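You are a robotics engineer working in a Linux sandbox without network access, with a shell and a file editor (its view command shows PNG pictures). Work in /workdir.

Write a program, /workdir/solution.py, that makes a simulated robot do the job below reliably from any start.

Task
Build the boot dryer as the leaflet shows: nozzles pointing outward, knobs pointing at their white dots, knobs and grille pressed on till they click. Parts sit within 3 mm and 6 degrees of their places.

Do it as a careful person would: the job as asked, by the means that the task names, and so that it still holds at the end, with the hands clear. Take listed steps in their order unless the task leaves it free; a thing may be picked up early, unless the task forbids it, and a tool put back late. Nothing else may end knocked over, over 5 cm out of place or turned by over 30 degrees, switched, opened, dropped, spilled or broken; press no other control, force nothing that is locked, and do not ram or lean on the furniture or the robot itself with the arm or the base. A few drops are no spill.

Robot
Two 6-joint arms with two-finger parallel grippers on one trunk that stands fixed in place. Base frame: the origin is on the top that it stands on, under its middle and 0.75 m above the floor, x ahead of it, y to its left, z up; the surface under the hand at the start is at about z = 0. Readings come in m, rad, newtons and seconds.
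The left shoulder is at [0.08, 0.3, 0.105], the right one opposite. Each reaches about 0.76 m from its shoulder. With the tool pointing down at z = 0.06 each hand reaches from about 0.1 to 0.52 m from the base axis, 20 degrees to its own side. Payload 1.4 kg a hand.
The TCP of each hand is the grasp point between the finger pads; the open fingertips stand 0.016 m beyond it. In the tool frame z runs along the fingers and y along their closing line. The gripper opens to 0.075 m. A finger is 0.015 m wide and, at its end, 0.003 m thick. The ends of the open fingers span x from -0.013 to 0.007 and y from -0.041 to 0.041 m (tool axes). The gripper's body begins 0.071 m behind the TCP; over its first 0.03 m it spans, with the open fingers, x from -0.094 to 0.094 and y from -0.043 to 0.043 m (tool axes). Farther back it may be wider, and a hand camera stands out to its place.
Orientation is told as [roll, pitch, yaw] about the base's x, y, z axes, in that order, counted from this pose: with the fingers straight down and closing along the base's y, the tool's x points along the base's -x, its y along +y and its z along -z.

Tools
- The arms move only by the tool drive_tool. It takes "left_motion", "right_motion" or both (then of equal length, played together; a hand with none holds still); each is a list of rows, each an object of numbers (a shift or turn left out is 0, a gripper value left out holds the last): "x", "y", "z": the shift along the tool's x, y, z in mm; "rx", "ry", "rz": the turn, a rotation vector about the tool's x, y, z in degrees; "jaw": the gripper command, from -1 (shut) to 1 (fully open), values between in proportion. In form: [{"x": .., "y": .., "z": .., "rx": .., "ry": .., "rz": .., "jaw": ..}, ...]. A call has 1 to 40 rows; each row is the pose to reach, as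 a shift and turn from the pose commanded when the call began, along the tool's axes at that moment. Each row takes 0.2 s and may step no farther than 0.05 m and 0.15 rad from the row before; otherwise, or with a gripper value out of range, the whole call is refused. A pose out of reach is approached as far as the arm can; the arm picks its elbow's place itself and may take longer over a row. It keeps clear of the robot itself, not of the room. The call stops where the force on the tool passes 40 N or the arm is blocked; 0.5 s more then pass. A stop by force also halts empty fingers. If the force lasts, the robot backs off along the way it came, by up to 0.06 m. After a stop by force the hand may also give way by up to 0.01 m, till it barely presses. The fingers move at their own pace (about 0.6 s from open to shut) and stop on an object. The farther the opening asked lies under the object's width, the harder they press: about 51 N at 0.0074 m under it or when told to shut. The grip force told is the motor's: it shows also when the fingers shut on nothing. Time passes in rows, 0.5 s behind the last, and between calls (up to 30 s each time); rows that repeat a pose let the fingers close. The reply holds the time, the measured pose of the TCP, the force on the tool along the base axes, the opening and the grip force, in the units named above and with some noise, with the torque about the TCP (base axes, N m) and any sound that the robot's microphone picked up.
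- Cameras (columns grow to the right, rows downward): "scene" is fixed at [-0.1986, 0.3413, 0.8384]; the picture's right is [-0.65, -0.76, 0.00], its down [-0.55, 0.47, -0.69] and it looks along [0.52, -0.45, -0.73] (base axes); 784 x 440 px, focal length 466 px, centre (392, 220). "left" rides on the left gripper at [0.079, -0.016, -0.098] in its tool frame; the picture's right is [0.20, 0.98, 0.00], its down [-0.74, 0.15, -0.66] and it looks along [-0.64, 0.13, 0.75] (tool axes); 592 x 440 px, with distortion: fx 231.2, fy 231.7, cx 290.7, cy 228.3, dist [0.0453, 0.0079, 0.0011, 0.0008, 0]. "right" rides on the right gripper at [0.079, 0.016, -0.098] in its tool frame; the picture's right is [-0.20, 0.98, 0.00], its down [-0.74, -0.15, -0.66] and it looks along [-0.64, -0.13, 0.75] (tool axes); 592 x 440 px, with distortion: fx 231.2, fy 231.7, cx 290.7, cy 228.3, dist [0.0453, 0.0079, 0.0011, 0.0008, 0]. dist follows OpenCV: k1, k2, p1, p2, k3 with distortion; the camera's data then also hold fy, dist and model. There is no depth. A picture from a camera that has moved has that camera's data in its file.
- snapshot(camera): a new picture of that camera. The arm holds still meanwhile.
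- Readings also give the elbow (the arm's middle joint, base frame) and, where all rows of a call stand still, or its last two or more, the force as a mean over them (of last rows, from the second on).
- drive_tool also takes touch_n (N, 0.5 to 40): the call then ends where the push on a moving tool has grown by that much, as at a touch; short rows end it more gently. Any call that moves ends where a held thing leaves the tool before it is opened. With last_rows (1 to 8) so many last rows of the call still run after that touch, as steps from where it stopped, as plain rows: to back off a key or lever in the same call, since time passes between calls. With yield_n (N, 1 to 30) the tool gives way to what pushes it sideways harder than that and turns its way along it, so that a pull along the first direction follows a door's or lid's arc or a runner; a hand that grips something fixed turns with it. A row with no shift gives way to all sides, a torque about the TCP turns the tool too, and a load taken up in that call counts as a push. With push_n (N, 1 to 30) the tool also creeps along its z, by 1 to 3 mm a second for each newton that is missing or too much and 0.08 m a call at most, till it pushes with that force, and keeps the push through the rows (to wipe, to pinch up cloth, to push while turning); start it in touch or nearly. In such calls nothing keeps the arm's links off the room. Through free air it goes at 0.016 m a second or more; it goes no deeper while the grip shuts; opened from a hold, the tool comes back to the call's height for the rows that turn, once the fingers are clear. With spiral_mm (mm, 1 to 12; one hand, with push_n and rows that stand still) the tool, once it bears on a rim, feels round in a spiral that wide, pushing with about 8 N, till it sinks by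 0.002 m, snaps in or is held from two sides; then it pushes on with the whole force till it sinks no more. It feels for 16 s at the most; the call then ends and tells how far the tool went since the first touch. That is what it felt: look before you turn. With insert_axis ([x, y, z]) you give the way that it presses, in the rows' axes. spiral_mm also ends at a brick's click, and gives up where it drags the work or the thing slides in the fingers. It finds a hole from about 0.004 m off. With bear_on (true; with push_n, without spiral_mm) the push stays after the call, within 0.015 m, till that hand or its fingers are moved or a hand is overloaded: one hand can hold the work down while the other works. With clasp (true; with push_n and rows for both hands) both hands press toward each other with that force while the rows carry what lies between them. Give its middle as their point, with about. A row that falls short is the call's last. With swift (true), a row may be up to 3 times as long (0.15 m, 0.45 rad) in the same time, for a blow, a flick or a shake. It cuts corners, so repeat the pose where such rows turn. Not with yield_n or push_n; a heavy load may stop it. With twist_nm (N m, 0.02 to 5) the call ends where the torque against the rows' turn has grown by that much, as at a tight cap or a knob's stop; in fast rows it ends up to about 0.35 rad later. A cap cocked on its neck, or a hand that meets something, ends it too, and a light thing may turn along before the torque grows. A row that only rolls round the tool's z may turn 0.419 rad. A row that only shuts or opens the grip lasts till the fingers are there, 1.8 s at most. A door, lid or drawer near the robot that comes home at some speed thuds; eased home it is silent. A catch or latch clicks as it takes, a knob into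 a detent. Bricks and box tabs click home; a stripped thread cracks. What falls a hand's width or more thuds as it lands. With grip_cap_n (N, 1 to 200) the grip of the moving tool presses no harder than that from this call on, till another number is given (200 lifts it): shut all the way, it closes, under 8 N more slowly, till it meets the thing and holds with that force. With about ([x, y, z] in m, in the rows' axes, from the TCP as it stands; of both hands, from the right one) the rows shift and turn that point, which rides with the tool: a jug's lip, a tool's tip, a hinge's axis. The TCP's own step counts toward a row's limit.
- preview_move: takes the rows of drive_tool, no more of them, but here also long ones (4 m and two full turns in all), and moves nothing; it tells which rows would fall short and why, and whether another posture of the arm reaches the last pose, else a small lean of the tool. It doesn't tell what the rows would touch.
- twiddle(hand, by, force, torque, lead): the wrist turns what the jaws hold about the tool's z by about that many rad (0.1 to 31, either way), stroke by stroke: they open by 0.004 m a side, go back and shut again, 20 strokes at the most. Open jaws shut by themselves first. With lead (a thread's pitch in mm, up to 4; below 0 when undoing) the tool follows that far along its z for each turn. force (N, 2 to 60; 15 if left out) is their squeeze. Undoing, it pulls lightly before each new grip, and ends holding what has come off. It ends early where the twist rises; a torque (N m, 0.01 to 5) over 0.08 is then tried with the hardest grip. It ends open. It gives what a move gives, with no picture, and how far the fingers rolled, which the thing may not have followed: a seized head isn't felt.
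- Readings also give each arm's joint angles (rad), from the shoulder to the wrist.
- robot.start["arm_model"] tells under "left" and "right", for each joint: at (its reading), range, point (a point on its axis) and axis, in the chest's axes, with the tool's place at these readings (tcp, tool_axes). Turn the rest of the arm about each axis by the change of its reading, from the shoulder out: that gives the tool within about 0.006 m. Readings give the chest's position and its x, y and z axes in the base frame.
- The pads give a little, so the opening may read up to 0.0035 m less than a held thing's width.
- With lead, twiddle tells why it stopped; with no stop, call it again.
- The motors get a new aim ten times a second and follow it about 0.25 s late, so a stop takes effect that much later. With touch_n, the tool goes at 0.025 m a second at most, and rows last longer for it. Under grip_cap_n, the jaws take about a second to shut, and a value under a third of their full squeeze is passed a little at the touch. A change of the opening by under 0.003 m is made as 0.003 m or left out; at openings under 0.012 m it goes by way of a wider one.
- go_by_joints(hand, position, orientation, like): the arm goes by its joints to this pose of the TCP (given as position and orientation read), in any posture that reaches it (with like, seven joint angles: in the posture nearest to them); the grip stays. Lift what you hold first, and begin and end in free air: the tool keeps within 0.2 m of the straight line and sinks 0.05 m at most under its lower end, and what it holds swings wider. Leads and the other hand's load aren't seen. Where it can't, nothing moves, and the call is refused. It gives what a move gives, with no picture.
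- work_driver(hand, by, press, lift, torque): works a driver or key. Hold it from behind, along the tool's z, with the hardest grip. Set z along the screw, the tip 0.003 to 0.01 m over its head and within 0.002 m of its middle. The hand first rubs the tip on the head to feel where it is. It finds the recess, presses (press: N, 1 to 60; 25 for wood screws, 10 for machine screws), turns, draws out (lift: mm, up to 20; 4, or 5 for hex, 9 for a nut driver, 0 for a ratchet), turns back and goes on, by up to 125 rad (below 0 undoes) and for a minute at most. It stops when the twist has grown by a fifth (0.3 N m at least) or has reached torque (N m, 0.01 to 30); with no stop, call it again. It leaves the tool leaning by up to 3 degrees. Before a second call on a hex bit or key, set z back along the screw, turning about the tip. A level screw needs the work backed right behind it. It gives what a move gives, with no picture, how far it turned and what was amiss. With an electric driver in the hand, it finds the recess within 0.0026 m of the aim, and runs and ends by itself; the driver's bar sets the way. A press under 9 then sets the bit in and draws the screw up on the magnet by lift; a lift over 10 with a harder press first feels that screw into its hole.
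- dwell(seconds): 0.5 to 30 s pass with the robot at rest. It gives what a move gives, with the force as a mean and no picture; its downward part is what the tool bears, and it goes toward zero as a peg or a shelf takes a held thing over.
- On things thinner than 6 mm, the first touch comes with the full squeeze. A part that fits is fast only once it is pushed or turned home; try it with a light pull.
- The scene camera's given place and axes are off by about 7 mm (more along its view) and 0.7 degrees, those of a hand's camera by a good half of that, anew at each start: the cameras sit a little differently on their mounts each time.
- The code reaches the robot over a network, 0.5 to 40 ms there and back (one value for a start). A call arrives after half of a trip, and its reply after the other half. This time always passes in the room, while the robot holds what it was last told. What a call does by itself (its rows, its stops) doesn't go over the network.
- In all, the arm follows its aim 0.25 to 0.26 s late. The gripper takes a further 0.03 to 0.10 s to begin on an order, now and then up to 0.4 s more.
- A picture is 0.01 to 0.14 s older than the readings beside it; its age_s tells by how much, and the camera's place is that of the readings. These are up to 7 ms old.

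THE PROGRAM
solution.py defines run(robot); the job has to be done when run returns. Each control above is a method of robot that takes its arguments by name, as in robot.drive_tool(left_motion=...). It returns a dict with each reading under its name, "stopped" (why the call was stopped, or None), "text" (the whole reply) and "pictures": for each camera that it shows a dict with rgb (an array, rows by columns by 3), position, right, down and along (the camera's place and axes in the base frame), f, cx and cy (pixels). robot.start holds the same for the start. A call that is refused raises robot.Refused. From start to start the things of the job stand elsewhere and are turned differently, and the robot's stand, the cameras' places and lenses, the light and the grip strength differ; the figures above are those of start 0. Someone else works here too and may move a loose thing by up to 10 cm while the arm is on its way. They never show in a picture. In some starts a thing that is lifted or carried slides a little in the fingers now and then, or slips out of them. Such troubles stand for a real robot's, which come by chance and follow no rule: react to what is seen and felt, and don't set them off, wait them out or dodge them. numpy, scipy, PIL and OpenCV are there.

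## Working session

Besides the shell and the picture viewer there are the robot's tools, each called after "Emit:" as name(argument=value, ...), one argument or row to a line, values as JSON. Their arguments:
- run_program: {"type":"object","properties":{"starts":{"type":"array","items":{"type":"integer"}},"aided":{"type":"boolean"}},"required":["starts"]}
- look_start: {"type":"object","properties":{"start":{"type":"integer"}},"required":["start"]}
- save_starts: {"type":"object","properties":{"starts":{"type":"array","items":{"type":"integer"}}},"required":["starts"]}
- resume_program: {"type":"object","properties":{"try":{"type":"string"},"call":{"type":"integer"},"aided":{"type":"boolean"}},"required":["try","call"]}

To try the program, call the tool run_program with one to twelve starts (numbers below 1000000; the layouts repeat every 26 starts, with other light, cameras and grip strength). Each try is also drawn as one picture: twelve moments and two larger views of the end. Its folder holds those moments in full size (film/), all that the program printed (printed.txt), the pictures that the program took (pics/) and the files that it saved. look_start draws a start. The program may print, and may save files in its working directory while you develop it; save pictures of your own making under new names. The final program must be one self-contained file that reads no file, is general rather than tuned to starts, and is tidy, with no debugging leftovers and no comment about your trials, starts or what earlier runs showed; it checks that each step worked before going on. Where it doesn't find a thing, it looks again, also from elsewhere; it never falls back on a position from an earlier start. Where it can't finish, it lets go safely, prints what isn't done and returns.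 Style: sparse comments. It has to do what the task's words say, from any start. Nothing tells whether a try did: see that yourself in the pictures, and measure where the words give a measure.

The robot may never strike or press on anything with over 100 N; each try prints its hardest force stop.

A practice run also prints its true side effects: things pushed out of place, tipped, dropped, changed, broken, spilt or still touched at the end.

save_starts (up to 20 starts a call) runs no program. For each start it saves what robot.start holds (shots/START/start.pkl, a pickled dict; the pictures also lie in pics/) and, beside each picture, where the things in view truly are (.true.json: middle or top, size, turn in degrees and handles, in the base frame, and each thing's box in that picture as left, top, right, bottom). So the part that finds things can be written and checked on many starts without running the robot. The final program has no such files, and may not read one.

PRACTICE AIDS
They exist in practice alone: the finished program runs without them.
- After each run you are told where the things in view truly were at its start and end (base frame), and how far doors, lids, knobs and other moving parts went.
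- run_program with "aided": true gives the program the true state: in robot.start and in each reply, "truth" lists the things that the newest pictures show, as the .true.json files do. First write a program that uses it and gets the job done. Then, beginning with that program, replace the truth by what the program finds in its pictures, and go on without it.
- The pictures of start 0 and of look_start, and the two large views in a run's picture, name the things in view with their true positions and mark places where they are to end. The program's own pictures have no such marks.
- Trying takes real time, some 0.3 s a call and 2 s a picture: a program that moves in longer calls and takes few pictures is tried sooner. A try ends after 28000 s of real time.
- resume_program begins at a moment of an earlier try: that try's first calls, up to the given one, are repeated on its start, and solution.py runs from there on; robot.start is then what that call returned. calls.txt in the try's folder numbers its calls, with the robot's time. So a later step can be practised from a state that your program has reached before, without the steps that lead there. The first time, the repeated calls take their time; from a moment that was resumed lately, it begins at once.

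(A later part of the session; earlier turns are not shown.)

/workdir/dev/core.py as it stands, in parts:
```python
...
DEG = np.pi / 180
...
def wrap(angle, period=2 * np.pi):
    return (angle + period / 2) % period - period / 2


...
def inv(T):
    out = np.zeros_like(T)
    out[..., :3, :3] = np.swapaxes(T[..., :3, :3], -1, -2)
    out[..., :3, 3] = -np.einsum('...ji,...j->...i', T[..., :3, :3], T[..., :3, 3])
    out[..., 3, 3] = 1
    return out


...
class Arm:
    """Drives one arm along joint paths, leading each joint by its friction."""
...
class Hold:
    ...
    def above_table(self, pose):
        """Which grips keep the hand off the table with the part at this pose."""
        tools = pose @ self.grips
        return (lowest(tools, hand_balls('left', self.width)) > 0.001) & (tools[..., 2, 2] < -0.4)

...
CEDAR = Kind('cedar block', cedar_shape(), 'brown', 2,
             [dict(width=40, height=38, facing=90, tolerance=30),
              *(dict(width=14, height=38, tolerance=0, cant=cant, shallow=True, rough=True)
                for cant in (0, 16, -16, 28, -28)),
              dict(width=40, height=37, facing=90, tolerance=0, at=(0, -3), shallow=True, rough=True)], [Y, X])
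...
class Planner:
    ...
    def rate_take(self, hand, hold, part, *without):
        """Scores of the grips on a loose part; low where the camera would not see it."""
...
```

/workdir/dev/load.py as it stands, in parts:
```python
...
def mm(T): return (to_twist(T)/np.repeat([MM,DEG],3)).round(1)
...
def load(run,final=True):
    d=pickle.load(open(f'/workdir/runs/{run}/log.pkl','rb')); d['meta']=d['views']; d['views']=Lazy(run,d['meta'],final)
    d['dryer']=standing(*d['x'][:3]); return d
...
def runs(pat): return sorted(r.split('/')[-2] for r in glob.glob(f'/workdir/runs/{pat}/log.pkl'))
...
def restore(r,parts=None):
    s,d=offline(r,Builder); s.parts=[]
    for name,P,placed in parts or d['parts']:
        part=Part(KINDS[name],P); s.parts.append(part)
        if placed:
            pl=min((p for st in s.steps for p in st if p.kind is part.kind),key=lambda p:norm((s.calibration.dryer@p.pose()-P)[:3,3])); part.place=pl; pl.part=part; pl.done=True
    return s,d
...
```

Emit:
run_program(
  starts=[156,158,167,171,180,206,184,157,166,181],
)

```text
start 156: the program ran to its end; ended at 1222 s after 1501 calls; force stops 0; side effects: none; picture: runs/037_start156/film.png
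truly, at the start (base frame, m): boot dryer base middle [0.357, -0.229, 0.042], turned -88.0 degrees; dryer air filter middle [0.121, 0.026, 0.014], turned -130.0 degrees; cedar scent block middle [0.129, -0.259, 0.023], turned 92.0 degrees; drip cup middle [0.208, 0.218, 0.007], turned -92.0 degrees; long air tube middle [0.432, 0.205, 0.048], turned -117.0 degrees; shoe nozzle middle [0.421, -0.013, 0.04], turned 80.0 degrees; drip cup middle [0.269, -0.651, 0.007], turned 60.0 degrees; long air tube middle [0.409, -0.466, 0.048], turned -68.0 degrees; shoe nozzle middle [0.484, -0.498, 0.04], turned 174.0 degrees; drip cup middle [0.524, 0.064, 0.007], turned 167.0 degrees; long air tube middle [0.34, 0.131, 0.048], turned 154.0 degrees; short extension tube middle [0.572, 0.217, 0.036], turned -88.0 degrees; boot nozzle middle [0.244, 0.109, 0.048], turned -22.0 degrees; long air tube middle [0.567, -0.523, 0.048], turned -8.0 degrees; short extension tube middle [0.362, -0.571, 0.036], turned -125.0 degrees; boot nozzle middle [0.373, -0.725, 0.048], turned 60.0 degrees
truly, at the end (base frame, m): boot dryer base middle [0.357, -0.229, 0.042], turned -88.0 degrees; cedar scent block middle [0.454, -0.226, 0.051], turned -88.0 degrees; drip cup middle [0.423, -0.142, 0.057], turned -90.0 degrees; long air tube middle [0.287, -0.147, 0.111], turned 155.0 degrees; shoe nozzle middle [0.287, -0.136, 0.179], turned 92.0 degrees; drip cup middle [0.428, -0.313, 0.057], turned 62.0 degrees; long air tube middle [0.428, -0.312, 0.111], turned -59.0 degrees; shoe nozzle middle [0.292, -0.328, 0.179], turned -89.0 degrees; drip cup middle [0.287, -0.147, 0.057], turned 90.0 degrees; long air tube middle [0.423, -0.143, 0.111], turned 157.0 degrees; short extension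 tube middle [0.424, -0.142, 0.175], turned -133.0 degrees; boot nozzle middle [0.429, -0.327, 0.238], turned -88.0 degrees; drip cup middle [0.292, -0.317, 0.057], turned -88.0 degrees; long air tube middle [0.292, -0.317, 0.111], turned 3.0 degrees; short extension tube middle [0.429, -0.312, 0.175], turned -157.0 degrees; boot nozzle middle [0.423, -0.128, 0.238], turned 92.0 degrees
182 pics 1889 s; 6 events: 390:unseen timer knob in inspect #62|877:off boot z-2 a30|988:off boot z-0 a-11|1056:off shoe z-1 a-60|1086:off shoe z-2 a-11|1111:F ot get round the shoe nozzle@g
yaws [-0.0, 0.1, -0.7, 0.4, -0.2, -1.0]

start 158: the program ran to its end; ended at 1408 s after 1108 calls; force stops 0; side effects: none; picture: runs/037_start158/film.png
truly, at the start (base frame, m): boot dryer base middle [0.296, 0.05, 0.042], turned -89.0 degrees; dryer air filter middle [0.159, 0.329, 0.014], turned -90.0 degrees; cedar scent block middle [0.104, -0.173, 0.023], turned -80.0 degrees; drip cup middle [0.478, 0.534, 0.007], turned 2.0 degrees; long air tube middle [0.427, 0.367, 0.048], turned 64.0 degrees; shoe nozzle middle [0.35, 0.427, 0.04], turned -9.0 degrees; drip cup middle [0.15, -0.295, 0.007], turned 89.0 degrees; long air tube middle [0.422, -0.398, 0.048], turned 127.0 degrees; shoe nozzle middle [0.397, -0.144, 0.04], turned -57.0 degrees; drip cup middle [0.077, 0.553, 0.007], turned -93.0 degrees; long air tube middle [0.41, 0.292, 0.048], turned 167.0 degrees; short extension tube middle [0.315, 0.529, 0.036], turned -167.0 degrees; boot nozzle middle [0.195, 0.421, 0.048], turned 25.0 degrees; drip cup middle [0.192, -0.39, 0.007], turned -28.0 degrees; long air tube middle [0.325, -0.201, 0.048], turned 98.0 degrees; short extension tube middle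 [0.306, -0.269, 0.036], turned 18.0 degrees
truly, at the end (base frame, m): boot dryer base middle [0.296, 0.05, 0.042], turned -89.0 degrees; cedar scent block middle [0.393, 0.052, 0.051], turned 89.0 degrees; drip cup middle [0.362, 0.137, 0.057], turned 153.0 degrees; long air tube middle [0.227, 0.134, 0.111], turned 65.0 degrees; shoe nozzle middle [0.228, -0.046, 0.179], turned -90.0 degrees; drip cup middle [0.226, 0.134, 0.057], turned 59.0 degrees; long air tube middle [0.229, -0.036, 0.111], turned 113.0 degrees; drip cup middle [0.229, -0.035, 0.057], turned -44.0 degrees; long air tube middle [0.363, 0.137, 0.111], turned -157.0 degrees; drip cup middle [0.366, -0.034, 0.057], turned 63.0 degrees; long air tube middle [0.365, -0.034, 0.111], turned 89.0 degrees; short extension tube middle [0.365, -0.034, 0.175], turned 59.0 degrees; boot nozzle middle [0.365, -0.048, 0.238], turned -90.0 degrees; dryer intake grille middle [0.326, 0.051, 0.061], turned 70.0 degrees; dryer heat knob middle [0.258, 0.05, 0.059], turned -88.0 degrees
truly, parts that move: small spray bottle trigger turns from 0 (shut) to 20 (open) degrees: -0 at the start, -0 to -0 on the way, -0 at the end
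202 pics 2045 s; 8 events: 601:F ould come too near the robot@g|971:off boot z-1 a-61|1167:STOP  the held thing left the tool; the comma|1167:lose shoe nozzle in feel|1167:F e slipped out of the fingers@go|1350:off shoe z1 a86
yaws [0.2, 1.2, -0.2, -0.3, 0.2, -0.1]

start 167: the program ran to its end; ended at 1478 s after 2140 calls; force stops 0; side effects: none; picture: runs/037_start167/film.png
truly, at the start (base frame, m): boot dryer base middle [0.258, -0.041, 0.042], turned -94.0 degrees; dryer air filter middle [0.416, 0.186, 0.014], turned -160.0 degrees; cedar scent block middle [-0.006, -0.358, 0.023], turned 88.0 degrees; drip cup middle [0.566, 0.258, 0.007], turned -123.0 degrees; long air tube middle [0.429, 0.046, 0.048], turned 75.0 degrees; shoe nozzle middle [0.215, 0.175, 0.04], turned -58.0 degrees; drip cup middle [0.176, -0.427, 0.007], turned -170.0 degrees; long air tube middle [0.53, -0.413, 0.048], turned -138.0 degrees; shoe nozzle middle [0.272, -0.384, 0.04], turned -12.0 degrees; drip cup middle [-0.009, 0.132, 0.007], turned 113.0 degrees; long air tube middle [0.367, 0.321, 0.048], turned -33.0 degrees; short extension tube middle [0.146, 0.34, 0.036], turned -59.0 degrees; drip cup middle [0.362, -0.501, 0.007], turned -42.0 degrees; long air tube middle [0.441, -0.357, 0.048], turned 62.0 degrees; short extension tube middle [0.452, -0.434, 0.036], turned -8.0 degrees; boot nozzle middle [0.398, -0.261, 0.048], turned -132.0 degrees
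truly, at the end (base frame, m): boot dryer base middle [0.258, -0.041, 0.042], turned -94.0 degrees; cedar scent block middle [0.354, -0.048, 0.051], turned 86.0 degrees; drip cup middle [0.331, 0.039, 0.057], turned -167.0 degrees; long air tube middle [0.195, 0.048, 0.111], turned -28.0 degrees; shoe nozzle middle [0.183, -0.132, 0.179], turned -94.0 degrees; drip cup middle [0.319, -0.131, 0.057], turned -173.0 degrees; long air tube middle [0.184, -0.121, 0.111], turned -112.0 degrees; shoe nozzle middle [0.195, 0.059, 0.179], turned 86.0 degrees; drip cup middle [0.184, -0.122, 0.057], turned 109.0 degrees; long air tube middle [0.331, 0.04, 0.111], turned -116.0 degrees; short extension tube middle [0.331, 0.04, 0.175], turned -6.0 degrees; boot nozzle middle [0.32, -0.145, 0.238], turned -94.0 degrees; drip cup middle [0.195, 0.048, 0.057], turned -46.0 degrees; long air tube middle [0.32, -0.13, 0.111], turned 146.0 degrees; short extension tube middle [0.321, -0.13, 0.175], turned -8.0 degrees; boot nozzle middle [0.332, 0.054, 0.238], turned 86.0 degrees
208 pics 2021 s; 25 events: 205:replan cedar block|218:GUARD line_to|219:GUARD g|222:F ot get round the cedar block@g|234:GUARD line_to|236:GUARD g|239:F ot get round the cedar block@g|252:GUARD line_to|254:GUARD g|257:F ot get round the cedar block@g|269:GUARD line_to|271:GUARD g|274:F 
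yaws [-1.0, 0.4, -0.2, -0.3, 0.4, -0.6]

start 171: the program ran to its end; ended at 1329 s after 1685 calls; force stops 0; side effects: none; picture: runs/037_start171/film.png
truly, at the start (base frame, m): boot dryer base middle [0.246, -0.007, 0.042], turned -84.0 degrees; dryer air filter middle [0.441, 0.292, 0.014], turned -62.0 degrees; cedar scent block middle [-0.017, -0.281, 0.023], turned 131.0 degrees; drip cup middle [-0.051, 0.192, 0.007], turned -34.0 degrees; long air tube middle [0.512, 0.261, 0.048], turned -12.0 degrees; shoe nozzle middle [0.265, 0.329, 0.04], turned 83.0 degrees; drip cup middle [0.376, -0.313, 0.007], turned -93.0 degrees; long air tube middle [0.359, -0.198, 0.048], turned 105.0 degrees; shoe nozzle middle [0.222, -0.354, 0.04], turned 31.0 degrees; long air tube middle [0.346, 0.201, 0.048], turned -35.0 degrees; short extension tube middle [0.149, 0.312, 0.036], turned -124.0 degrees; boot nozzle middle [0.405, 0.439, 0.048], turned 36.0 degrees; drip cup middle [0.251, -0.44, 0.007], turned 91.0 degrees; long air tube middle [0.477, -0.329, 0.048], turned 132.0 degrees; short extension tube middle [0.187, -0.262, 0.036], turned 166.0 degrees; boot nozzle middle [0.128, -0.466, 0.048], turned 173.0 degrees
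truly, at the end (base frame, m): boot dryer base middle [0.246, -0.007, 0.042], turned -84.0 degrees; cedar scent block middle [0.342, 0.002, 0.051], turned 96.0 degrees; drip cup middle [0.17, 0.071, 0.057], turned -29.0 degrees; long air tube middle [0.186, -0.098, 0.111], turned 4.0 degrees; shoe nozzle middle [0.187, -0.108, 0.179], turned -85.0 degrees; drip cup middle [0.186, -0.099, 0.057], turned -96.0 degrees; long air tube middle [0.321, -0.085, 0.111], turned 111.0 degrees; shoe nozzle middle [0.169, 0.081, 0.179], turned 96.0 degrees; drip cup middle [0.305, 0.085, 0.057], turned 97.0 degrees; long air tube middle [0.305, 0.084, 0.111], turned -29.0 degrees; short extension tube middle [0.305, 0.085, 0.175], turned -178.0 degrees; boot nozzle middle [0.323, -0.1, 0.238], turned -84.0 degrees; drip cup middle [0.322, -0.085, 0.057], turned 136.0 degrees; long air tube middle [0.17, 0.071, 0.111], turned 167.0 degrees; short extension tube middle [0.321, -0.086, 0.175], turned -99.0 degrees; boot nozzle middle [0.304, 0.098, 0.238], turned 95.0 degrees
198 pics 1767 s; 12 events: 150:replan cedar block|212:lose cedar block in grasp|212:F ip on the cedar block missed@g|274:lose drip cup in watch|550:unseen timer knob in inspect #85|555:unseen timer knob in inspect #86|560:unseen timer knob in inspect #87|955:F ould come too near the rob
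yaws [1.6, 0.0, 0.3, 0.1, -0.3, 0.4]

start 180: the program ran to its end; ended at 1255 s after 1418 calls; force stops 0; side effects: none; picture: runs/037_start180/film.png
truly, at the start (base frame, m): boot dryer base middle [0.298, -0.086, 0.042], turned -87.0 degrees; dryer air filter middle [0.18, 0.332, 0.014], turned -67.0 degrees; cedar scent block middle [0.388, -0.287, 0.023], turned 15.0 degrees; drip cup middle [0.198, 0.233, 0.007], turned -12.0 degrees; long air tube middle [0.244, 0.13, 0.048], turned 101.0 degrees; shoe nozzle middle [0.345, 0.188, 0.04], turned 3.0 degrees; drip cup middle [0.057, -0.436, 0.007], turned -118.0 degrees; long air tube middle [0.31, -0.471, 0.048], turned -79.0 degrees; shoe nozzle middle [0.353, -0.371, 0.04], turned -90.0 degrees; drip cup middle [0.316, 0.353, 0.007], turned 109.0 degrees; long air tube middle [0.445, 0.289, 0.048], turned -137.0 degrees; short extension tube middle [0.469, 0.136, 0.036], turned -106.0 degrees; boot nozzle middle [0.168, 0.115, 0.048], turned 88.0 degrees; drip cup middle [0.434, -0.386, 0.007], turned 121.0 degrees; long air tube middle [0.472, -0.125, 0.048], turned -165.0 degrees; boot nozzle middle [0.416, -0.538, 0.048], turned -67.0 degrees
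truly, at the end (base frame, m): boot dryer base middle [0.298, -0.086, 0.042], turned -87.0 degrees; cedar scent block middle [0.395, -0.081, 0.051], turned -87.0 degrees; shoe nozzle middle [0.225, 0.008, 0.179], turned 93.0 degrees; drip cup middle [0.234, -0.174, 0.057], turned -75.0 degrees; long air tube middle [0.37, -0.167, 0.111], turned -82.0 degrees; shoe nozzle middle [0.234, -0.185, 0.179], turned -88.0 degrees; drip cup middle [0.362, 0.003, 0.057], turned 143.0 degrees; long air tube middle [0.362, 0.003, 0.111], turned 176.0 degrees; boot nozzle middle [0.371, -0.182, 0.238], turned -89.0 degrees; drip cup middle [0.371, -0.167, 0.057], turned 144.0 degrees; long air tube middle [0.234, -0.174, 0.111], turned -162.0 degrees; short extension tube middle [0.37, -0.168, 0.175], turned 158.0 degrees; boot nozzle middle [0.361, 0.017, 0.238], turned 93.0 degrees; dryer intake grille middle [0.328, -0.084, 0.061], turned 60.0 degrees; dryer timer knob middle [0.206, -0.09, 0.059], turned -85.0 degrees; small spray bottle trigger middle [0.39, 0.579, 0.18], turned to -0.0 degrees (shut 0.0, open 20.0)
truly, parts that move: small spray bottle trigger turns from 0 (shut) to 20 (open) degrees: -0 at the start, -0 to -0 on the way, -0 at the end
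185 pics 1837 s; 6 events: 239:replan grille|260:F ifted too far in the fingers@put_on|379:F ould come too near the robot@g|458:unseen timer knob in inspect #72|948:off boot z-1 a80|990:off boot z-1 a20
yaws [-0.8, 1.2, -0.5, -1.5, -0.0, -0.3]

start 206: the program ran to its end; ended at 1240 s after 1459 calls; force stops 0; side effects: none; picture: runs/037_start206/film.png
truly, at the start (base frame, m): boot dryer base middle [0.298, -0.086, 0.042], turned -87.0 degrees; dryer air filter middle [0.18, 0.332, 0.014], turned -67.0 degrees; cedar scent block middle [0.388, -0.287, 0.023], turned 15.0 degrees; drip cup middle [0.198, 0.233, 0.007], turned -12.0 degrees; long air tube middle [0.244, 0.13, 0.048], turned 101.0 degrees; shoe nozzle middle [0.345, 0.188, 0.04], turned 3.0 degrees; drip cup middle [0.057, -0.436, 0.007], turned -118.0 degrees; long air tube middle [0.31, -0.471, 0.048], turned -79.0 degrees; shoe nozzle middle [0.353, -0.371, 0.04], turned -90.0 degrees; drip cup middle [0.316, 0.353, 0.007], turned 109.0 degrees; long air tube middle [0.445, 0.289, 0.048], turned -137.0 degrees; short extension tube middle [0.469, 0.136, 0.036], turned -106.0 degrees; boot nozzle middle [0.168, 0.115, 0.048], turned 88.0 degrees; drip cup middle [0.434, -0.386, 0.007], turned 121.0 degrees; long air tube middle [0.472, -0.125, 0.048], turned -165.0 degrees; short extension tube middle [0.58, -0.491, 0.036], turned -157.0 degrees
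truly, at the end (base frame, m): boot dryer base middle [0.298, -0.086, 0.042], turned -87.0 degrees; cedar scent block middle [0.395, -0.082, 0.051], turned -87.0 degrees; drip cup middle [0.227, -0.003, 0.057], turned 11.0 degrees; long air tube middle [0.362, 0.003, 0.111], turned 44.0 degrees; shoe nozzle middle [0.226, 0.007, 0.179], turned 92.0 degrees; drip cup middle [0.234, -0.174, 0.057], turned -102.0 degrees; long air tube middle [0.37, -0.167, 0.111], turned -84.0 degrees; shoe nozzle middle [0.235, -0.184, 0.179], turned -87.0 degrees; drip cup middle [0.362, 0.002, 0.057], turned -89.0 degrees; long air tube middle [0.226, -0.004, 0.111], turned 145.0 degrees; short extension tube middle [0.362, 0.003, 0.175], turned -164.0 degrees; boot nozzle middle [0.371, -0.183, 0.238], turned -86.0 degrees; drip cup middle [0.371, -0.167, 0.057], turned 154.0 degrees; long air tube middle [0.234, -0.174, 0.111], turned -153.0 degrees; short extension tube middle [0.37, -0.168, 0.175], turned -174.0 degrees; boot nozzle middle [0.361, 0.017, 0.238], turned 92.0 degrees
189 pics 1756 s; 11 events: 215:replan grille|319:F ould come too near the robot@g|331:GUARD line_to|338:GUARD g|426:unseen drip cup in approach #69|426:lose drip cup in approach|429:replan drip cup|899:off boot z-1 a80|936:off boot z-1 a20|1152:F ifted too far in the fingers@put_on
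yaws [-0.2, -0.9, 0.2, 2.0, -1.0, -0.1]

start 184: the program ran to its end; ended at 408 s after 337 calls; force stops 0; side effects: none; picture: runs/037_start184/film.png
truly, at the start (base frame, m): boot dryer base middle [0.296, 0.05, 0.042], turned -89.0 degrees; dryer air filter middle [0.159, 0.329, 0.014], turned -90.0 degrees; cedar scent block middle [0.104, -0.173, 0.023], turned -80.0 degrees; drip cup middle [0.478, 0.534, 0.007], turned 2.0 degrees; long air tube middle [0.427, 0.367, 0.048], turned 64.0 degrees; shoe nozzle middle [0.35, 0.427, 0.04], turned -9.0 degrees; drip cup middle [0.15, -0.295, 0.007], turned 89.0 degrees; long air tube middle [0.422, -0.398, 0.048], turned 127.0 degrees; shoe nozzle middle [0.397, -0.144, 0.04], turned -57.0 degrees; drip cup middle [0.077, 0.553, 0.007], turned -93.0 degrees; long air tube middle [0.41, 0.292, 0.048], turned 167.0 degrees; short extension tube middle [0.315, 0.529, 0.036], turned -167.0 degrees; boot nozzle middle [0.195, 0.421, 0.048], turned 25.0 degrees; drip cup middle [0.192, -0.39, 0.007], turned -28.0 degrees; long air tube middle [0.325, -0.201, 0.048], turned 98.0 degrees; short extension tube middle [0.306, -0.269, 0.036], turned 18.0 degrees
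truly, at the end (base frame, m): boot dryer base middle [0.296, 0.05, 0.042], turned -89.0 degrees; cedar scent block middle [0.459, 0.105, 0.007], turned -132.0 degrees; drip cup middle [0.478, 0.534, 0.007], turned 2.0 degrees; long air tube middle [0.427, 0.367, 0.048], turned 64.0 degrees; shoe nozzle middle [0.35, 0.427, 0.04], turned -9.0 degrees; drip cup middle [0.15, -0.295, 0.007], turned 89.0 degrees; long air tube middle [0.422, -0.398, 0.048], turned 127.0 degrees; shoe nozzle middle [0.397, -0.144, 0.04], turned -57.0 degrees; drip cup middle [0.077, 0.553, 0.007], turned -93.0 degrees; long air tube middle [0.41, 0.292, 0.048], turned 167.0 degrees; short extension tube middle [0.315, 0.529, 0.036], turned -167.0 degrees; boot nozzle middle [0.195, 0.421, 0.048], turned 25.0 degrees; drip cup middle [0.192, -0.39, 0.007], turned -28.0 degrees; long air tube middle [0.325, -0.201, 0.048], turned 98.0 degrees; short extension tube middle [0.306, -0.269, 0.036], turned 18.0 degrees; boot nozzle middle [0.461, -0.305, 0.048], turned 79.0 degrees
Stopped because no cedar block is to be had
Not properly fitted: cedar block, grille, heat knob, timer knob, drip cup, drip cup, drip cup, drip cup, air tube, air tube, air tube, air tube, extension, extension, boot nozzle, boot nozzle, shoe nozzle, shoe nozzle
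64 pics 501 s; 9 events: 183:jam ceda|189:STOP  the held thing left the tool; the comma|192:lose cedar block in feel|192:F k slipped out of the fingers@enter|232:F ould come too near the robot@g|232:loosen|318:lose cedar block in advance|331:lose cedar block in advance|359:lose cedar 
yaws []

start 157: the program ran to its end; ended at 1251 s after 896 calls; force stops 0; side effects: none; picture: runs/037_start157/film.png
truly, at the start (base frame, m): boot dryer base middle [0.334, -0.008, 0.042], turned -90.0 degrees; dryer air filter middle [0.262, 0.3, 0.014], turned -107.0 degrees; cedar scent block middle [0.075, -0.157, 0.023], turned -24.0 degrees; drip cup middle [0.163, 0.492, 0.007], turned -160.0 degrees; long air tube middle [0.205, 0.376, 0.048], turned 133.0 degrees; shoe nozzle middle [0.401, 0.206, 0.04], turned -50.0 degrees; drip cup middle [0.52, -0.288, 0.007], turned 162.0 degrees; long air tube middle [0.115, -0.4, 0.048], turned 87.0 degrees; shoe nozzle middle [0.333, -0.247, 0.04], turned 6.0 degrees; drip cup middle [0.026, 0.157, 0.007], turned 143.0 degrees; long air tube middle [0.53, 0.368, 0.048], turned -32.0 degrees; short extension tube middle [0.362, 0.404, 0.036], turned -73.0 degrees; boot nozzle middle [0.444, 0.342, 0.048], turned 144.0 degrees; drip cup middle [0.404, -0.522, 0.007], turned -23.0 degrees; long air tube middle [0.458, -0.37, 0.048], turned -91.0 degrees; short extension tube middle [0.38, -0.344, 0.036], turned 168.0 degrees
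truly, at the end (base frame, m): boot dryer base middle [0.334, -0.008, 0.042], turned -90.0 degrees; cedar scent block middle [0.43, -0.006, 0.051], turned 90.0 degrees; drip cup middle [0.401, 0.078, 0.057], turned -100.0 degrees; long air tube middle [0.265, 0.077, 0.111], turned -47.0 degrees; shoe nozzle middle [0.266, -0.104, 0.179], turned -90.0 degrees; drip cup middle [0.266, -0.094, 0.057], turned 162.0 degrees; long air tube middle [0.266, -0.093, 0.111], turned -103.0 degrees; shoe nozzle middle [0.265, 0.088, 0.179], turned 90.0 degrees; drip cup middle [0.265, 0.077, 0.057], turned 154.0 degrees; long air tube middle [0.402, 0.078, 0.111], turned -150.0 degrees; short extension tube middle [0.401, 0.078, 0.175], turned -50.0 degrees; boot nozzle middle [0.402, -0.106, 0.238], turned -90.0 degrees; drip cup middle [0.402, -0.093, 0.057], turned 16.0 degrees; long air tube middle [0.402, -0.092, 0.111], turned -92.0 degrees; short extension tube middle [0.402, -0.092, 0.175], turned 174.0 degrees; boot nozzle middle [0.401, 0.092, 0.238], turned 90.0 degrees
176 pics 1726 s; 5 events: 287:nothome gril|972:off boot z-0 a30|1091:off boot z-1 a-31
yaws [1.7, -1.1, -0.4, 0.0, -0.7, 0.2]

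start 166: the program ran to its end; ended at 1227 s after 888 calls; force stops 0; side effects: none; picture: runs/037_start166/film.png
truly, at the start (base frame, m): boot dryer base middle [0.271, -0.092, 0.042], turned -80.0 degrees; dryer air filter middle [0.165, 0.309, 0.014], turned -19.0 degrees; cedar scent block middle [0.251, -0.544, 0.023], turned -145.0 degrees; drip cup middle [0.302, 0.212, 0.007], turned 83.0 degrees; long air tube middle [0.651, 0.194, 0.048], turned -133.0 degrees; shoe nozzle middle [0.284, 0.118, 0.04], turned -180.0 degrees; drip cup middle [0.132, -0.432, 0.007], turned 84.0 degrees; long air tube middle [0.475, -0.006, 0.048], turned -118.0 degrees; shoe nozzle middle [0.328, -0.428, 0.04], turned 46.0 degrees; drip cup middle [0.456, 0.219, 0.007], turned -126.0 degrees; long air tube middle [0.546, 0.235, 0.048], turned -174.0 degrees; short extension tube middle [0.666, 0.269, 0.036], turned -43.0 degrees; boot nozzle middle [0.291, 0.358, 0.048], turned 13.0 degrees; drip cup middle [0.472, -0.542, 0.007], turned -19.0 degrees; long air tube middle [0.594, -0.37, 0.048], turned -111.0 degrees; short extension tube middle [0.426, -0.443, 0.036], turned 114.0 degrees
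truly, at the end (base frame, m): boot dryer base middle [0.271, -0.092, 0.042], turned -80.0 degrees; cedar scent block middle [0.365, -0.075, 0.051], turned -80.0 degrees; drip cup middle [0.188, -0.02, 0.057], turned 173.0 degrees; long air tube middle [0.353, -0.164, 0.111], turned 137.0 degrees; shoe nozzle middle [0.221, -0.2, 0.179], turned -80.0 degrees; drip cup middle [0.218, -0.189, 0.057], turned 94.0 degrees; long air tube middle [0.188, -0.021, 0.111], turned -108.0 degrees; shoe nozzle middle [0.187, -0.011, 0.179], turned 100.0 degrees; drip cup middle [0.322, 0.004, 0.057], turned 35.0 degrees; long air tube middle [0.322, 0.003, 0.111], turned 86.0 degrees; short extension tube middle [0.322, 0.004, 0.175], turned -143.0 degrees; boot nozzle middle [0.319, 0.018, 0.238], turned 101.0 degrees; drip cup middle [0.352, -0.164, 0.057], turned 45.0 degrees; long air tube middle [0.219, -0.189, 0.111], turned -81.0 degrees; short extension tube middle [0.353, -0.165, 0.175], turned 144.0 degrees; boot nozzle middle [0.356, -0.179, 0.238], turned -80.0 degrees
177 pics 1684 s; 4 events: 918:off boot z-1 a80|958:off boot z0 a20
yaws [1.5, -0.3, 0.3, 0.2, -1.2, 0.7]

start 181: the program ran to its end; ended at 1218 s after 897 calls; force stops 0; side effects: none; picture: runs/037_start181/film.png
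truly, at the start (base frame, m): boot dryer base middle [0.284, -0.079, 0.042], turned -87.0 degrees; dryer air filter middle [0.435, 0.108, 0.014], turned 0.0 degrees; cedar scent block middle [0.154, -0.257, 0.023], turned 12.0 degrees; drip cup middle [0.11, 0.13, 0.007], turned 42.0 degrees; long air tube middle [0.585, 0.259, 0.048], turned -137.0 degrees; shoe nozzle middle [0.404, 0.189, 0.04], turned 74.0 degrees; drip cup middle [0.124, -0.481, 0.007], turned -88.0 degrees; long air tube middle [0.368, -0.406, 0.048], turned 144.0 degrees; shoe nozzle middle [0.488, -0.358, 0.04], turned -44.0 degrees; drip cup middle [0.177, 0.258, 0.007], turned -121.0 degrees; long air tube middle [0.29, 0.323, 0.048], turned -83.0 degrees; short extension tube middle [0.471, 0.404, 0.036], turned 29.0 degrees; boot nozzle middle [0.408, 0.3, 0.048], turned -98.0 degrees; drip cup middle [0.448, -0.542, 0.007], turned 25.0 degrees; long air tube middle [0.38, -0.304, 0.048], turned -45.0 degrees; short extension tube middle [0.341, -0.554, 0.036], turned 35.0 degrees
truly, at the end (base frame, m): boot dryer base middle [0.284, -0.079, 0.042], turned -87.0 degrees; cedar scent block middle [0.381, -0.075, 0.051], turned 94.0 degrees; drip cup middle [0.357, -0.161, 0.057], turned 45.0 degrees; long air tube middle [0.347, 0.009, 0.111], turned -134.0 degrees; shoe nozzle middle [0.211, 0.013, 0.179], turned 93.0 degrees; drip cup middle [0.221, -0.168, 0.057], turned -85.0 degrees; long air tube middle [0.357, -0.161, 0.111], turned 141.0 degrees; shoe nozzle middle [0.221, -0.178, 0.179], turned -86.0 degrees; drip cup middle [0.212, 0.002, 0.057], turned -118.0 degrees; long air tube middle [0.211, 0.002, 0.111], turned 160.0 degrees; short extension tube middle [0.347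, 0.009, 0.175], turned -17.0 degrees; boot nozzle middle [0.346, 0.024, 0.238], turned 93.0 degrees; long air tube middle [0.22, -0.167, 0.111], turned -32.0 degrees; short extension tube middle [0.357, -0.161, 0.175], turned 84.0 degrees; boot nozzle middle [0.358, -0.176, 0.238], turned -86.0 degrees; dryer intake grille middle [0.314, -0.078, 0.061], turned -124.0 degrees
181 pics 1670 s; 7 events: 522:replan drip cup|868:off boot z-1 a80|908:off boot z-1 a21|1040:F the arm was held up@approach|1125:off shoe z0 a-4
yaws [0.5, -0.5, 0.1, 1.6, -0.1, 1.4]
```

```bash
cd /workdir/runs/037_start184 && cut -c1-330 debug.txt | awk '/CARRY/{f=1} f' | head -150
```

```text
129s CARRY cedar block left place from [ 103. -175.] to [97.  0.] yaw -90 tilt 30 w 40 score 70 keep 17 wall 142
    measure 28 approach cedar block [1.1 1.7 0.7 0.  0.  0.7] 0.52 50
    measure 28 review timer knob [ 0.  -1.8 -0.5 -0.  -0.  -0.1] 0.69 31
    measure 29 approach cedar block [ 2.   0.4 -2.1  0.  -0.   0. ] 0.53 70
      settle True [ 0.1  1.2 -2.4] [-0.4 -0.3  0.2]
      settle True [-0.1 -0.1 -0.1] [-0.1  0.2 -0.2]
    grasp gap 0.0 force 51.1
    held 30 True [-0.3  1.5 -0.1  0.6  0.1 -0.2] 0.72 56
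    held 31 True [-0.1  0.3 -0.1  0.2  0.2  0.6] 0.76 56
    sight 31 left True [-1.6  1.1 -2.1  0.2  0.2 -0.2] 0.61 202
      settle True [ 0.2  0.  -0.7] [0.1 0.  0.1]
      nudge False [ 0.1 -0.  -3.3] [ 0.2 -0.1 -0.1]
      nudge False [-0.1  0.  -3.2] [ 0.3 -0.2 -0.2]
      nudge False [-0.2  0.1 -3.1] [ 0.3 -0.2 -0.2]
      nudge False [-0.2  0.2 -3. ] [ 0.3 -0.2 -0.2]
      press 8 [ 0.2 -0.7  0.3] z 48.1 F [1.7, -1.1, 12.9] False
    enter False miss [ -0.5   0.9 -19.6]
!! 183:jam ceda
    held 32 True [ 0.2 -1.   1.6 -0.9 -0.1 -2.5] 0.76 56
    sight 32 left True [-0.2 -0.5 -0.2 -0.1 -0.1 -0.1] 0.63 192
!! 189:STOP  the held thing left the tool; the comma
      text ['stopped in row 1 (left hand): the held thing left the tool; the commanded pose is now the measured one']
      settle False [0.1 0.2 0.2] [ 0.   0.1 -0.2]
!! 192:lose cedar block in feel
!! 192:F k slipped out of the fingers@enter
209s detect: missing [] doubtful 12360 views [34, 35, 36] [('cedar block', [470.0, 119.0, 11.0], 87)]
209s CARRY filter left relay from [156. 328.] to [201. 282.] yaw -80 tilt 0 w 48 score 27 keep 17 wall 241
    measure 37 approach filter [-0.6  1.1  1.1 -0.  -0.  -0.5] 0.81 121
    measure 37 review boot nozzle [-1.7 -0.4  0.6 -0.   0.   0. ] 0.68 83
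!! 232:F ould come too near the robot@g
!! 232:loosen
    sight 38 scene True [  8.4   3.6 -14.3   0.3  -0.1  -0.2] 0.55 447
238s CARRY filter left relay from [155. 327.] to [197. 238.] yaw -167 tilt -18 w 48 score 42 keep 17 wall 296
    measure 39 approach filter [ 1.5  0.4  1.1  0.  -0.   0.1] 0.92 104
    measure 39 review boot nozzle [-0.1  1.2  2.   0.  -0.  -0.7] 0.6 82
    measure 40 approach filter [-0.8 -1.2 -0.3 -0.   0.   0.1] 0.92 122
      settle True [-0.5  0.2  0.4] [-0.4 -0.4  0.1]
      settle True [-0.9  0.3  0.7] [-0.  -0.2  0.2]
    grasp gap -1.2 force 52.7
    held 41 True [-0.6 -0.1 -0.2  0.1 -0.3  0.4] 0.84 98
    held 42 True [-0.  -0.  -0.   0.   0.1 -0.7] 0.8 98
      settle True [0.5 0.1 0.1] [-0.2  0.1 -0.1]
      press 4 [-0.5 -0.2  0.2] z 16.0 F [-0.6, 0.4, 8.4] False
    measure 43 put_down filter [2.2 0.1 2.3 0.  0.  0.7] 0.89 122
278s CARRY filter left place from [195. 237.] to [30.  0.] yaw 90 tilt 6 w 6 score 83 keep 17 wall 335
    measure 45 approach filter [ 0.3  0.1 -0.1  0.1  0.   0.4] 0.86 120
    measure 46 approach filter [-0.5  0.1 -1.3  0.   0.  -0.8] 0.81 119
      settle True [1.2 0.2 0.2] [-0.4  0.3  0.2]
      settle True [-1.   0.2 -0.6] [ 0.1 -0.3  0.1]
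    grasp gap -0.9 force 51.9
    held 47 True [-0.4  0.4  0.4 -0.   0.3 -0.1] 0.83 81
    held 48 True [ 0.2  0.1  0.2  0.1 -0.1  0.5] 0.89 81
    sight 48 left True [-8.4  3.5  0.3  0.1 -0.3  0.4] 0.62 266
    held 49 True [-0.1  0.   0.   0.   0.1 -0. ] 0.89 81
    sight 49 left True [ 0.1 -0.6  0.9 -0.1 -0.3 -0.1] 0.61 268
      settle True [-0.2  0.2  2. ] [ 0.2  0.3 -0. ]
    enter True miss [-0.1 -0.2 -8.9]
      press 5 [-0.3  0.  -0.1] z 38.3 F [0.3, -0.6, 7.6] False
    home True miss [ 0.7 -0.9 -0.3]
    sight 50 left True [ 0.1  0.2  0.2  0.1 -0.1  0.1] 0.61 314
    measure 50 inspect filter [ 0.7  0.5  0.6 -0.   0.  -0.2] 0.8 95
    inspect filter [ 0.7  0.5  0.6 -0.   0.  -0.2] sound True
!! 318:lose cedar block in advance
331s detect: missing [] doubtful 15236 views [52, 53, 54] [('cedar block', [475.0, 91.0, 7.0], 87)]
!! 331:lose cedar block in advance
359s detect: missing [] doubtful 13994 views [56, 57, 58] [('cedar block', [441.0, 117.0, 17.0], 105)]
!! 359:lose cedar block in advance
390s detect: missing [] doubtful 14297 views [60, 61, 62] [('cedar block', [469.0, 119.0, 11.0], 89)]
```

View /workdir/runs/037_start184/film.png

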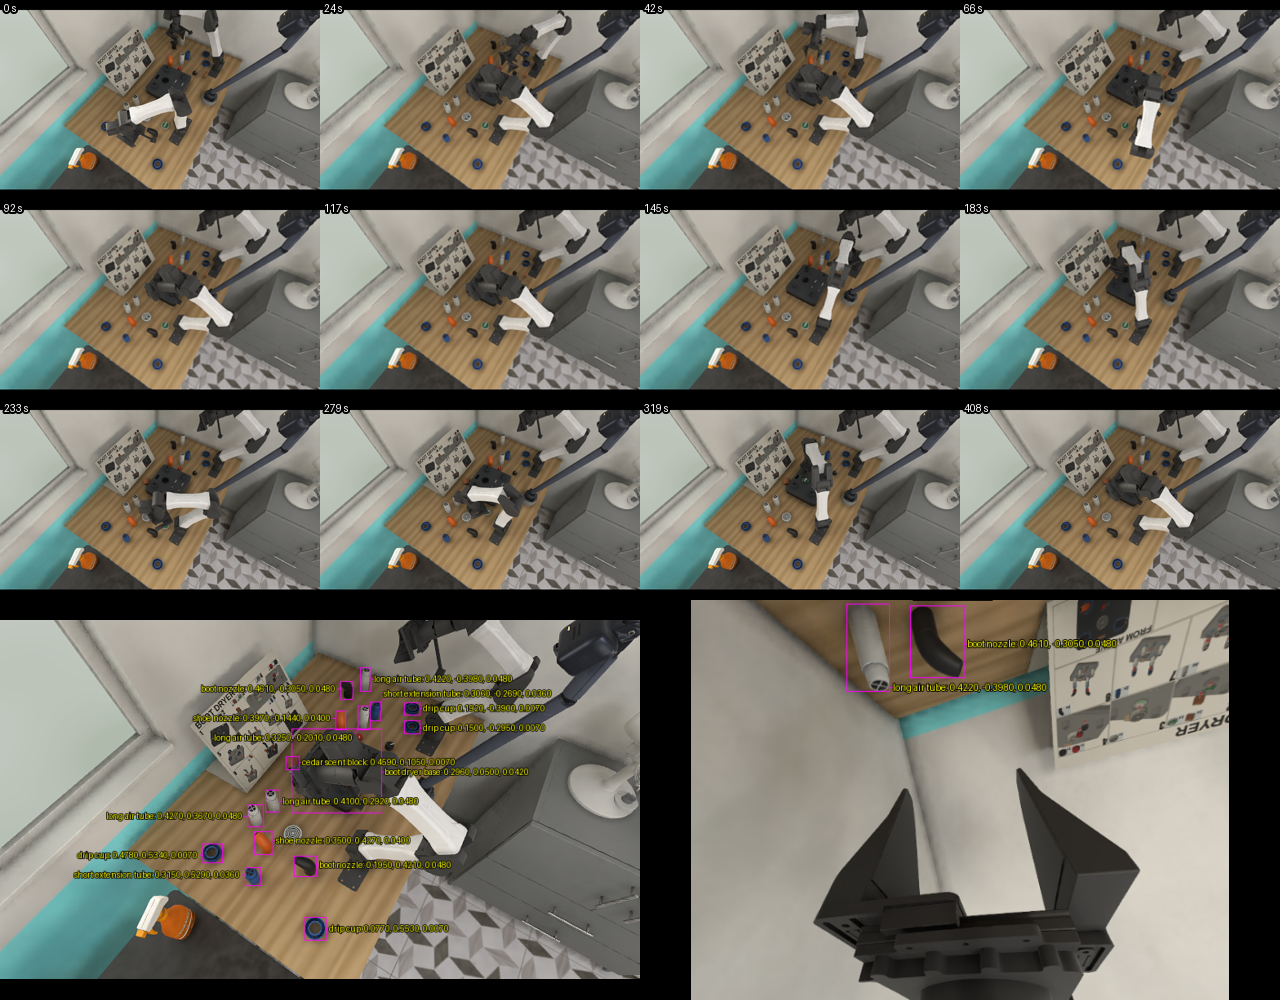

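```bash
cd /workdir/runs && for d in 0[23]*_start*; do if [ -f $d/debug.txt ]; then n=$(grep -c "DROP at" $d/debug.txt); if [ $n = 0 ]; then l=$(grep -h "slipped out" $d/debug.txt | tr '\n' ' '); [ -n "$l" ] && echo "$d $l"; fi; fi; done; ls -d 0[23]*_start* | wc -l; echo; for d in 0[123]*_start*; do grep -l "DROP at" $d/debug.txt 2>/dev/null; done | tr '\n' ' '; cat /workdir/dev/sv.py
```

```text
020_start52 !! 987:F e slipped out of the fingers@go 
020_start54 !! 148:F k slipped out of the fingers@go 
028_start108 !! 791:F n slipped out of the fingers@go 
028_start120 !! 1448:F e slipped out of the fingers@go 
028_start123 !! 338:F b slipped out of the fingers@look_held 
028_start128 !! 670:F e slipped out of the fingers@go !! 1273:F e slipped out of the fingers@go 
037_start158 !! 1167:F e slipped out of the fingers@go 
037_start167 !! 1044:F n slipped out of the fingers@go 
037_start184 !! 192:F k slipped out of the fingers@enter 
65

027_start78/debug.txt 027_start80/debug.txt 027_start91/debug.txt from load import *
# sv.py run n n n ... : whole views with their notes drawn
DR='D' in sys.argv
if DR: sys.argv.remove('D')
def whole(v,draw=True):
    im=(255*(v.rgb[...,::-1]/255.)**0.75).astype('u1').copy()
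    for name,T,who,sh in v.notes if draw else ():
        shape=DRYER if name=='dryer' else KINDS[name].shape
        if name=='dryer' and not DR: continue
        e=Edges(v,shape,T,2)
        for p,o,wt in zip(e.uv,e.offset,e.weight): cv2.circle(im,(int(p[0]*4),int(p[1]*4)),3,(0,255,0) if abs(o)<0.8 and wt>0.3 else (0,0,255),-1,cv2.LINE_AA,2)
    im=up(v,im); cv2.putText(im,f'#{v.n}',(3,16),0,0.6,(0,255,255),2); return im
if __name__=='__main__':
    ims=[]
    for a in sys.argv[1:]:
        if '_' in a: d=load(a,False)
        else: ims.append(cv2.resize(whole(d['views'][int(a)]),None,fx=0.85,fy=0.85,interpolation=cv2.INTER_AREA))
    sheet(ims,3)
```

```bash
cd /workdir/dev && python3 sv.py 037_start184 31 32 34 35 36 52
```

```text
(no output)
```

View /workdir/v/a.png

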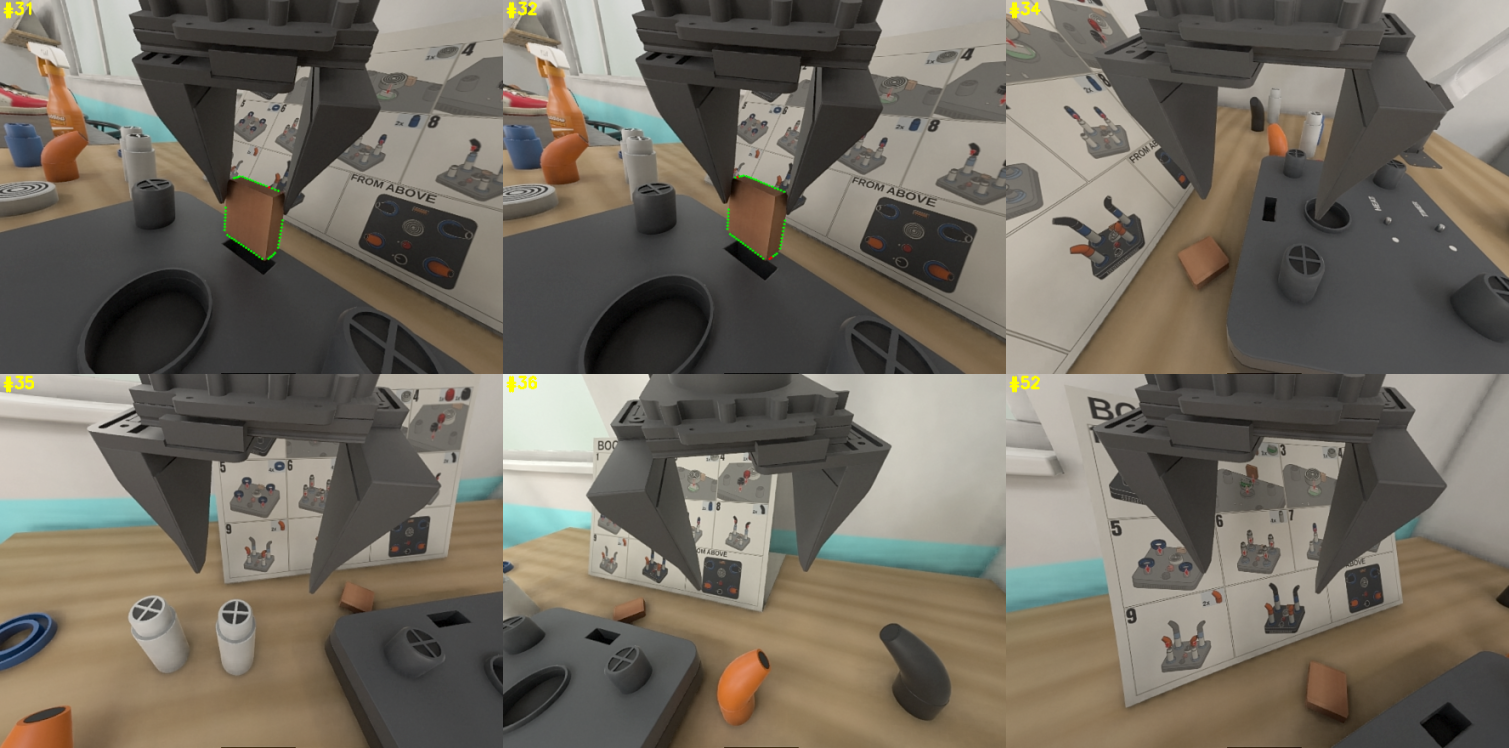

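```bash
cd /workdir/dev && cat > t82.py <<'EOF'
from load import *
# cedar grips over all runs: askew angle, held changes, jams
for r in runs('02[0-9]_*')+runs('03[0-9]_*'):
    d=pickle.load(open(f'/workdir/runs/{r}/log.pkl','rb')); out=[]
    for i,e in enumerate(d['views']):
        for name,T,who,sh in e['notes']:
            if name=='cedar block' and who=='held':
                H=e['mount']@T; y=inv(H)[:3,1]; out.append(round(wrap(np.arctan2(y[1],y[0]),np.pi)/DEG,1))
    txt=open(f'/workdir/runs/{r}/debug.txt').read()
    if out: print(r[:3],r[9:],out,'JAM'*txt.count('jam ceda'),'DROP'*txt.count('lose cedar block in feel'),end=' | ')
EOF
python3 t82.py; cat > t83.py <<'EOF'
from load import *
Arm.reaches=lambda s,t,g: True
s,d=restore('037_start184')
part=[p for p in s.parts if p.kind is CEDAR][0]
print('\n',mm(part.pose), 'leaflet',mm(s.leaflet))
for pose in (part.pose,):
  for keep in (0.017,0.005):
    s.keep_off=keep
    for hand in s.arms:
        for k,hold in enumerate(CEDAR.holds):
            t=s.rate_take(hand,hold,part); print(keep,hand,k,round(t.max()*1000,1),(t>0.002).sum(), hold.allowed.sum(),(hold.allowed&hold.above_table(part.pose)).sum())
EOF
python3 t83.py
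```

```text
020 52 [np.float64(-0.4), np.float64(-0.4), np.float64(0.0), np.float64(0.3)]   | 020 54 [np.float64(30.2)]  DROP | 020 60 [np.float64(-20.3), np.float64(-20.1), np.float64(-20.1)] JAM  | 020 61 [np.float64(0.4), np.float64(0.6)]   | 020 62 [np.float64(0.3), np.float64(-0.2)]   | 020 64 [np.float64(0.5), np.float64(0.5)]   | 020 67 [np.float64(89.7), np.float64(88.8), np.float64(-0.5), np.float64(0.2)]   | 020 69 [np.float64(29.7), np.float64(30.5)]   | 027 78 [np.float64(-0.0), np.float64(0.2), np.float64(-0.1), np.float64(-0.2), np.float64(-0.0), np.float64(-0.1), np.float64(-0.1), np.float64(-0.5), np.float64(0.6), np.float64(0.7), np.float64(0.9)] JAMJAMJAMJAMJAMJAMJAMJAM  | 027 80 [np.float64(30.0)]  DROP | 027 86 [np.float64(-19.6), np.float64(-20.1), np.float64(-20.6)] JAM  | 027 91 [np.float64(-19.3), np.float64(-18.5)]   | 028 108 [np.float64(-0.3), np.float64(0.4)]   | 028 110 [np.float64(0.6), np.float64(-0.3)]   | 028 118 [np.float64(-0.8), np.float64(0.6)]   | 028 120 [np.float64(1.7), np.float64(1.7), np.float64(1.4), np.float64(1.5), np.float64(1.9), np.float64(0.8), np.float64(0.9), np.float64(1.7), np.float64(-0.2), np.float64(0.2), np.float64(0.3), np.float64(0.7), np.float64(-0.1), np.float64(19.4), np.float64(18.8)] JAMJAMJAMJAMJAM  | 028 123 [np.float64(-19.8), np.float64(-19.5)]   | 028 124 [np.float64(19.4), np.float64(19.4)]   | 028 125 [np.float64(1.2), np.float64(-0.9)]   | 028 126 [np.float64(-0.4), np.float64(0.2)]   | 028 128 [np.float64(0.5), np.float64(0.3), np.float64(0.5)]   | 028 129 [np.float64(30.4), np.float64(31.4), np.float64(-0.2), np.float64(0.1)]   | 032 127 [np.float64(-0.7), np.float64(-0.4)]   | 032 130 [np.float64(-0.2), np.float64(0.0), np.float64(0.4), np.float64(0.2)]   | 032 132 [np.float64(31.2), np.float64(30.9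)]   | 032 138 [np.float64(-8.5), np.float64(-9.3)]   | 032 140 [np.float64(0.1), np.float64(-0.3)]   | 032 141 [np.float64(89.2), np.float64(89.4), np.float64(0.0), np.float64(0.3)]   | 032 145 [np.float64(-88.0), np.float64(90.0), np.float64(-0.1), np.float64(0.4)]   | 032 150 [np.float64(9.3), np.float64(9.2)]   | 032 152 [np.float64(-0.4), np.float64(-0.0)]   | 032 154 [np.float64(-0.0), np.float64(0.4)]   | 037 156 [np.float64(0.0), np.float64(0.0), np.float64(-0.3), np.float64(0.1)]   | 037 157 [np.float64(20.6), np.float64(20.0)]   | 037 158 [np.float64(30.9), np.float64(30.4)]   | 037 166 [np.float64(0.6), np.float64(0.3)]   | 037 167 [np.float64(89.5), np.float64(-89.9), np.float64(0.1), np.float64(0.7)]   | 037 171 [np.float64(-87.8), np.float64(-86.2), np.float64(89.8), np.float64(89.1), np.float64(-89.1), np.float64(-90.0), np.float64(0.0), np.float64(0.1)]   | 037 180 [np.float64(0.4), np.float64(1.0)]   | 037 181 [np.float64(31.4), np.float64(31.5), np.float64(-0.4), np.float64(0.1)]   | 037 184 [np.float64(30.4), np.float64(29.8), np.float64(32.3)] JAM DROP | 037 206 [np.float64(-0.1), np.float64(1.0)]   | 
 [ 468.9  119.4   10.6  -26.8 -104.6  101.4] leaflet [521.5  84.5   3.6   0.    0.2   0.3]
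0.017 left 0 -6.5 0 840 28
0.017 left 1 -1000.0 0 120 0
0.017 left 2 -1000.0 0 120 0
0.017 left 3 -1000.0 0 120 0
0.017 left 4 -1000.0 0 120 0
0.017 left 5 -1000.0 0 120 0
0.017 left 6 -1000.0 0 120 28
0.017 right 0 -15.9 0 840 28
0.017 right 1 -1000.0 0 120 0
0.017 right 2 -1000.0 0 120 0
0.017 right 3 -1000.0 0 120 0
0.017 right 4 -1000.0 0 120 0
0.017 right 5 -1000.0 0 120 0
0.017 right 6 -9.2 0 120 28
0.005 left 0 -6.5 0 840 28
0.005 left 1 -1000.0 0 120 0
0.005 left 2 -1000.0 0 120 0
0.005 left 3 -1000.0 0 120 0
0.005 left 4 -1000.0 0 120 0
0.005 left 5 -1000.0 0 120 0
0.005 left 6 -1000.0 0 120 28
0.005 right 0 -15.9 0 840 28
0.005 right 1 -1000.0 0 120 0
0.005 right 2 -1000.0 0 120 0
0.005 right 3 -1000.0 0 120 0
0.005 right 4 -1000.0 0 120 0
0.005 right 5 -1000.0 0 120 0
0.005 right 6 -9.2 0 120 28
```

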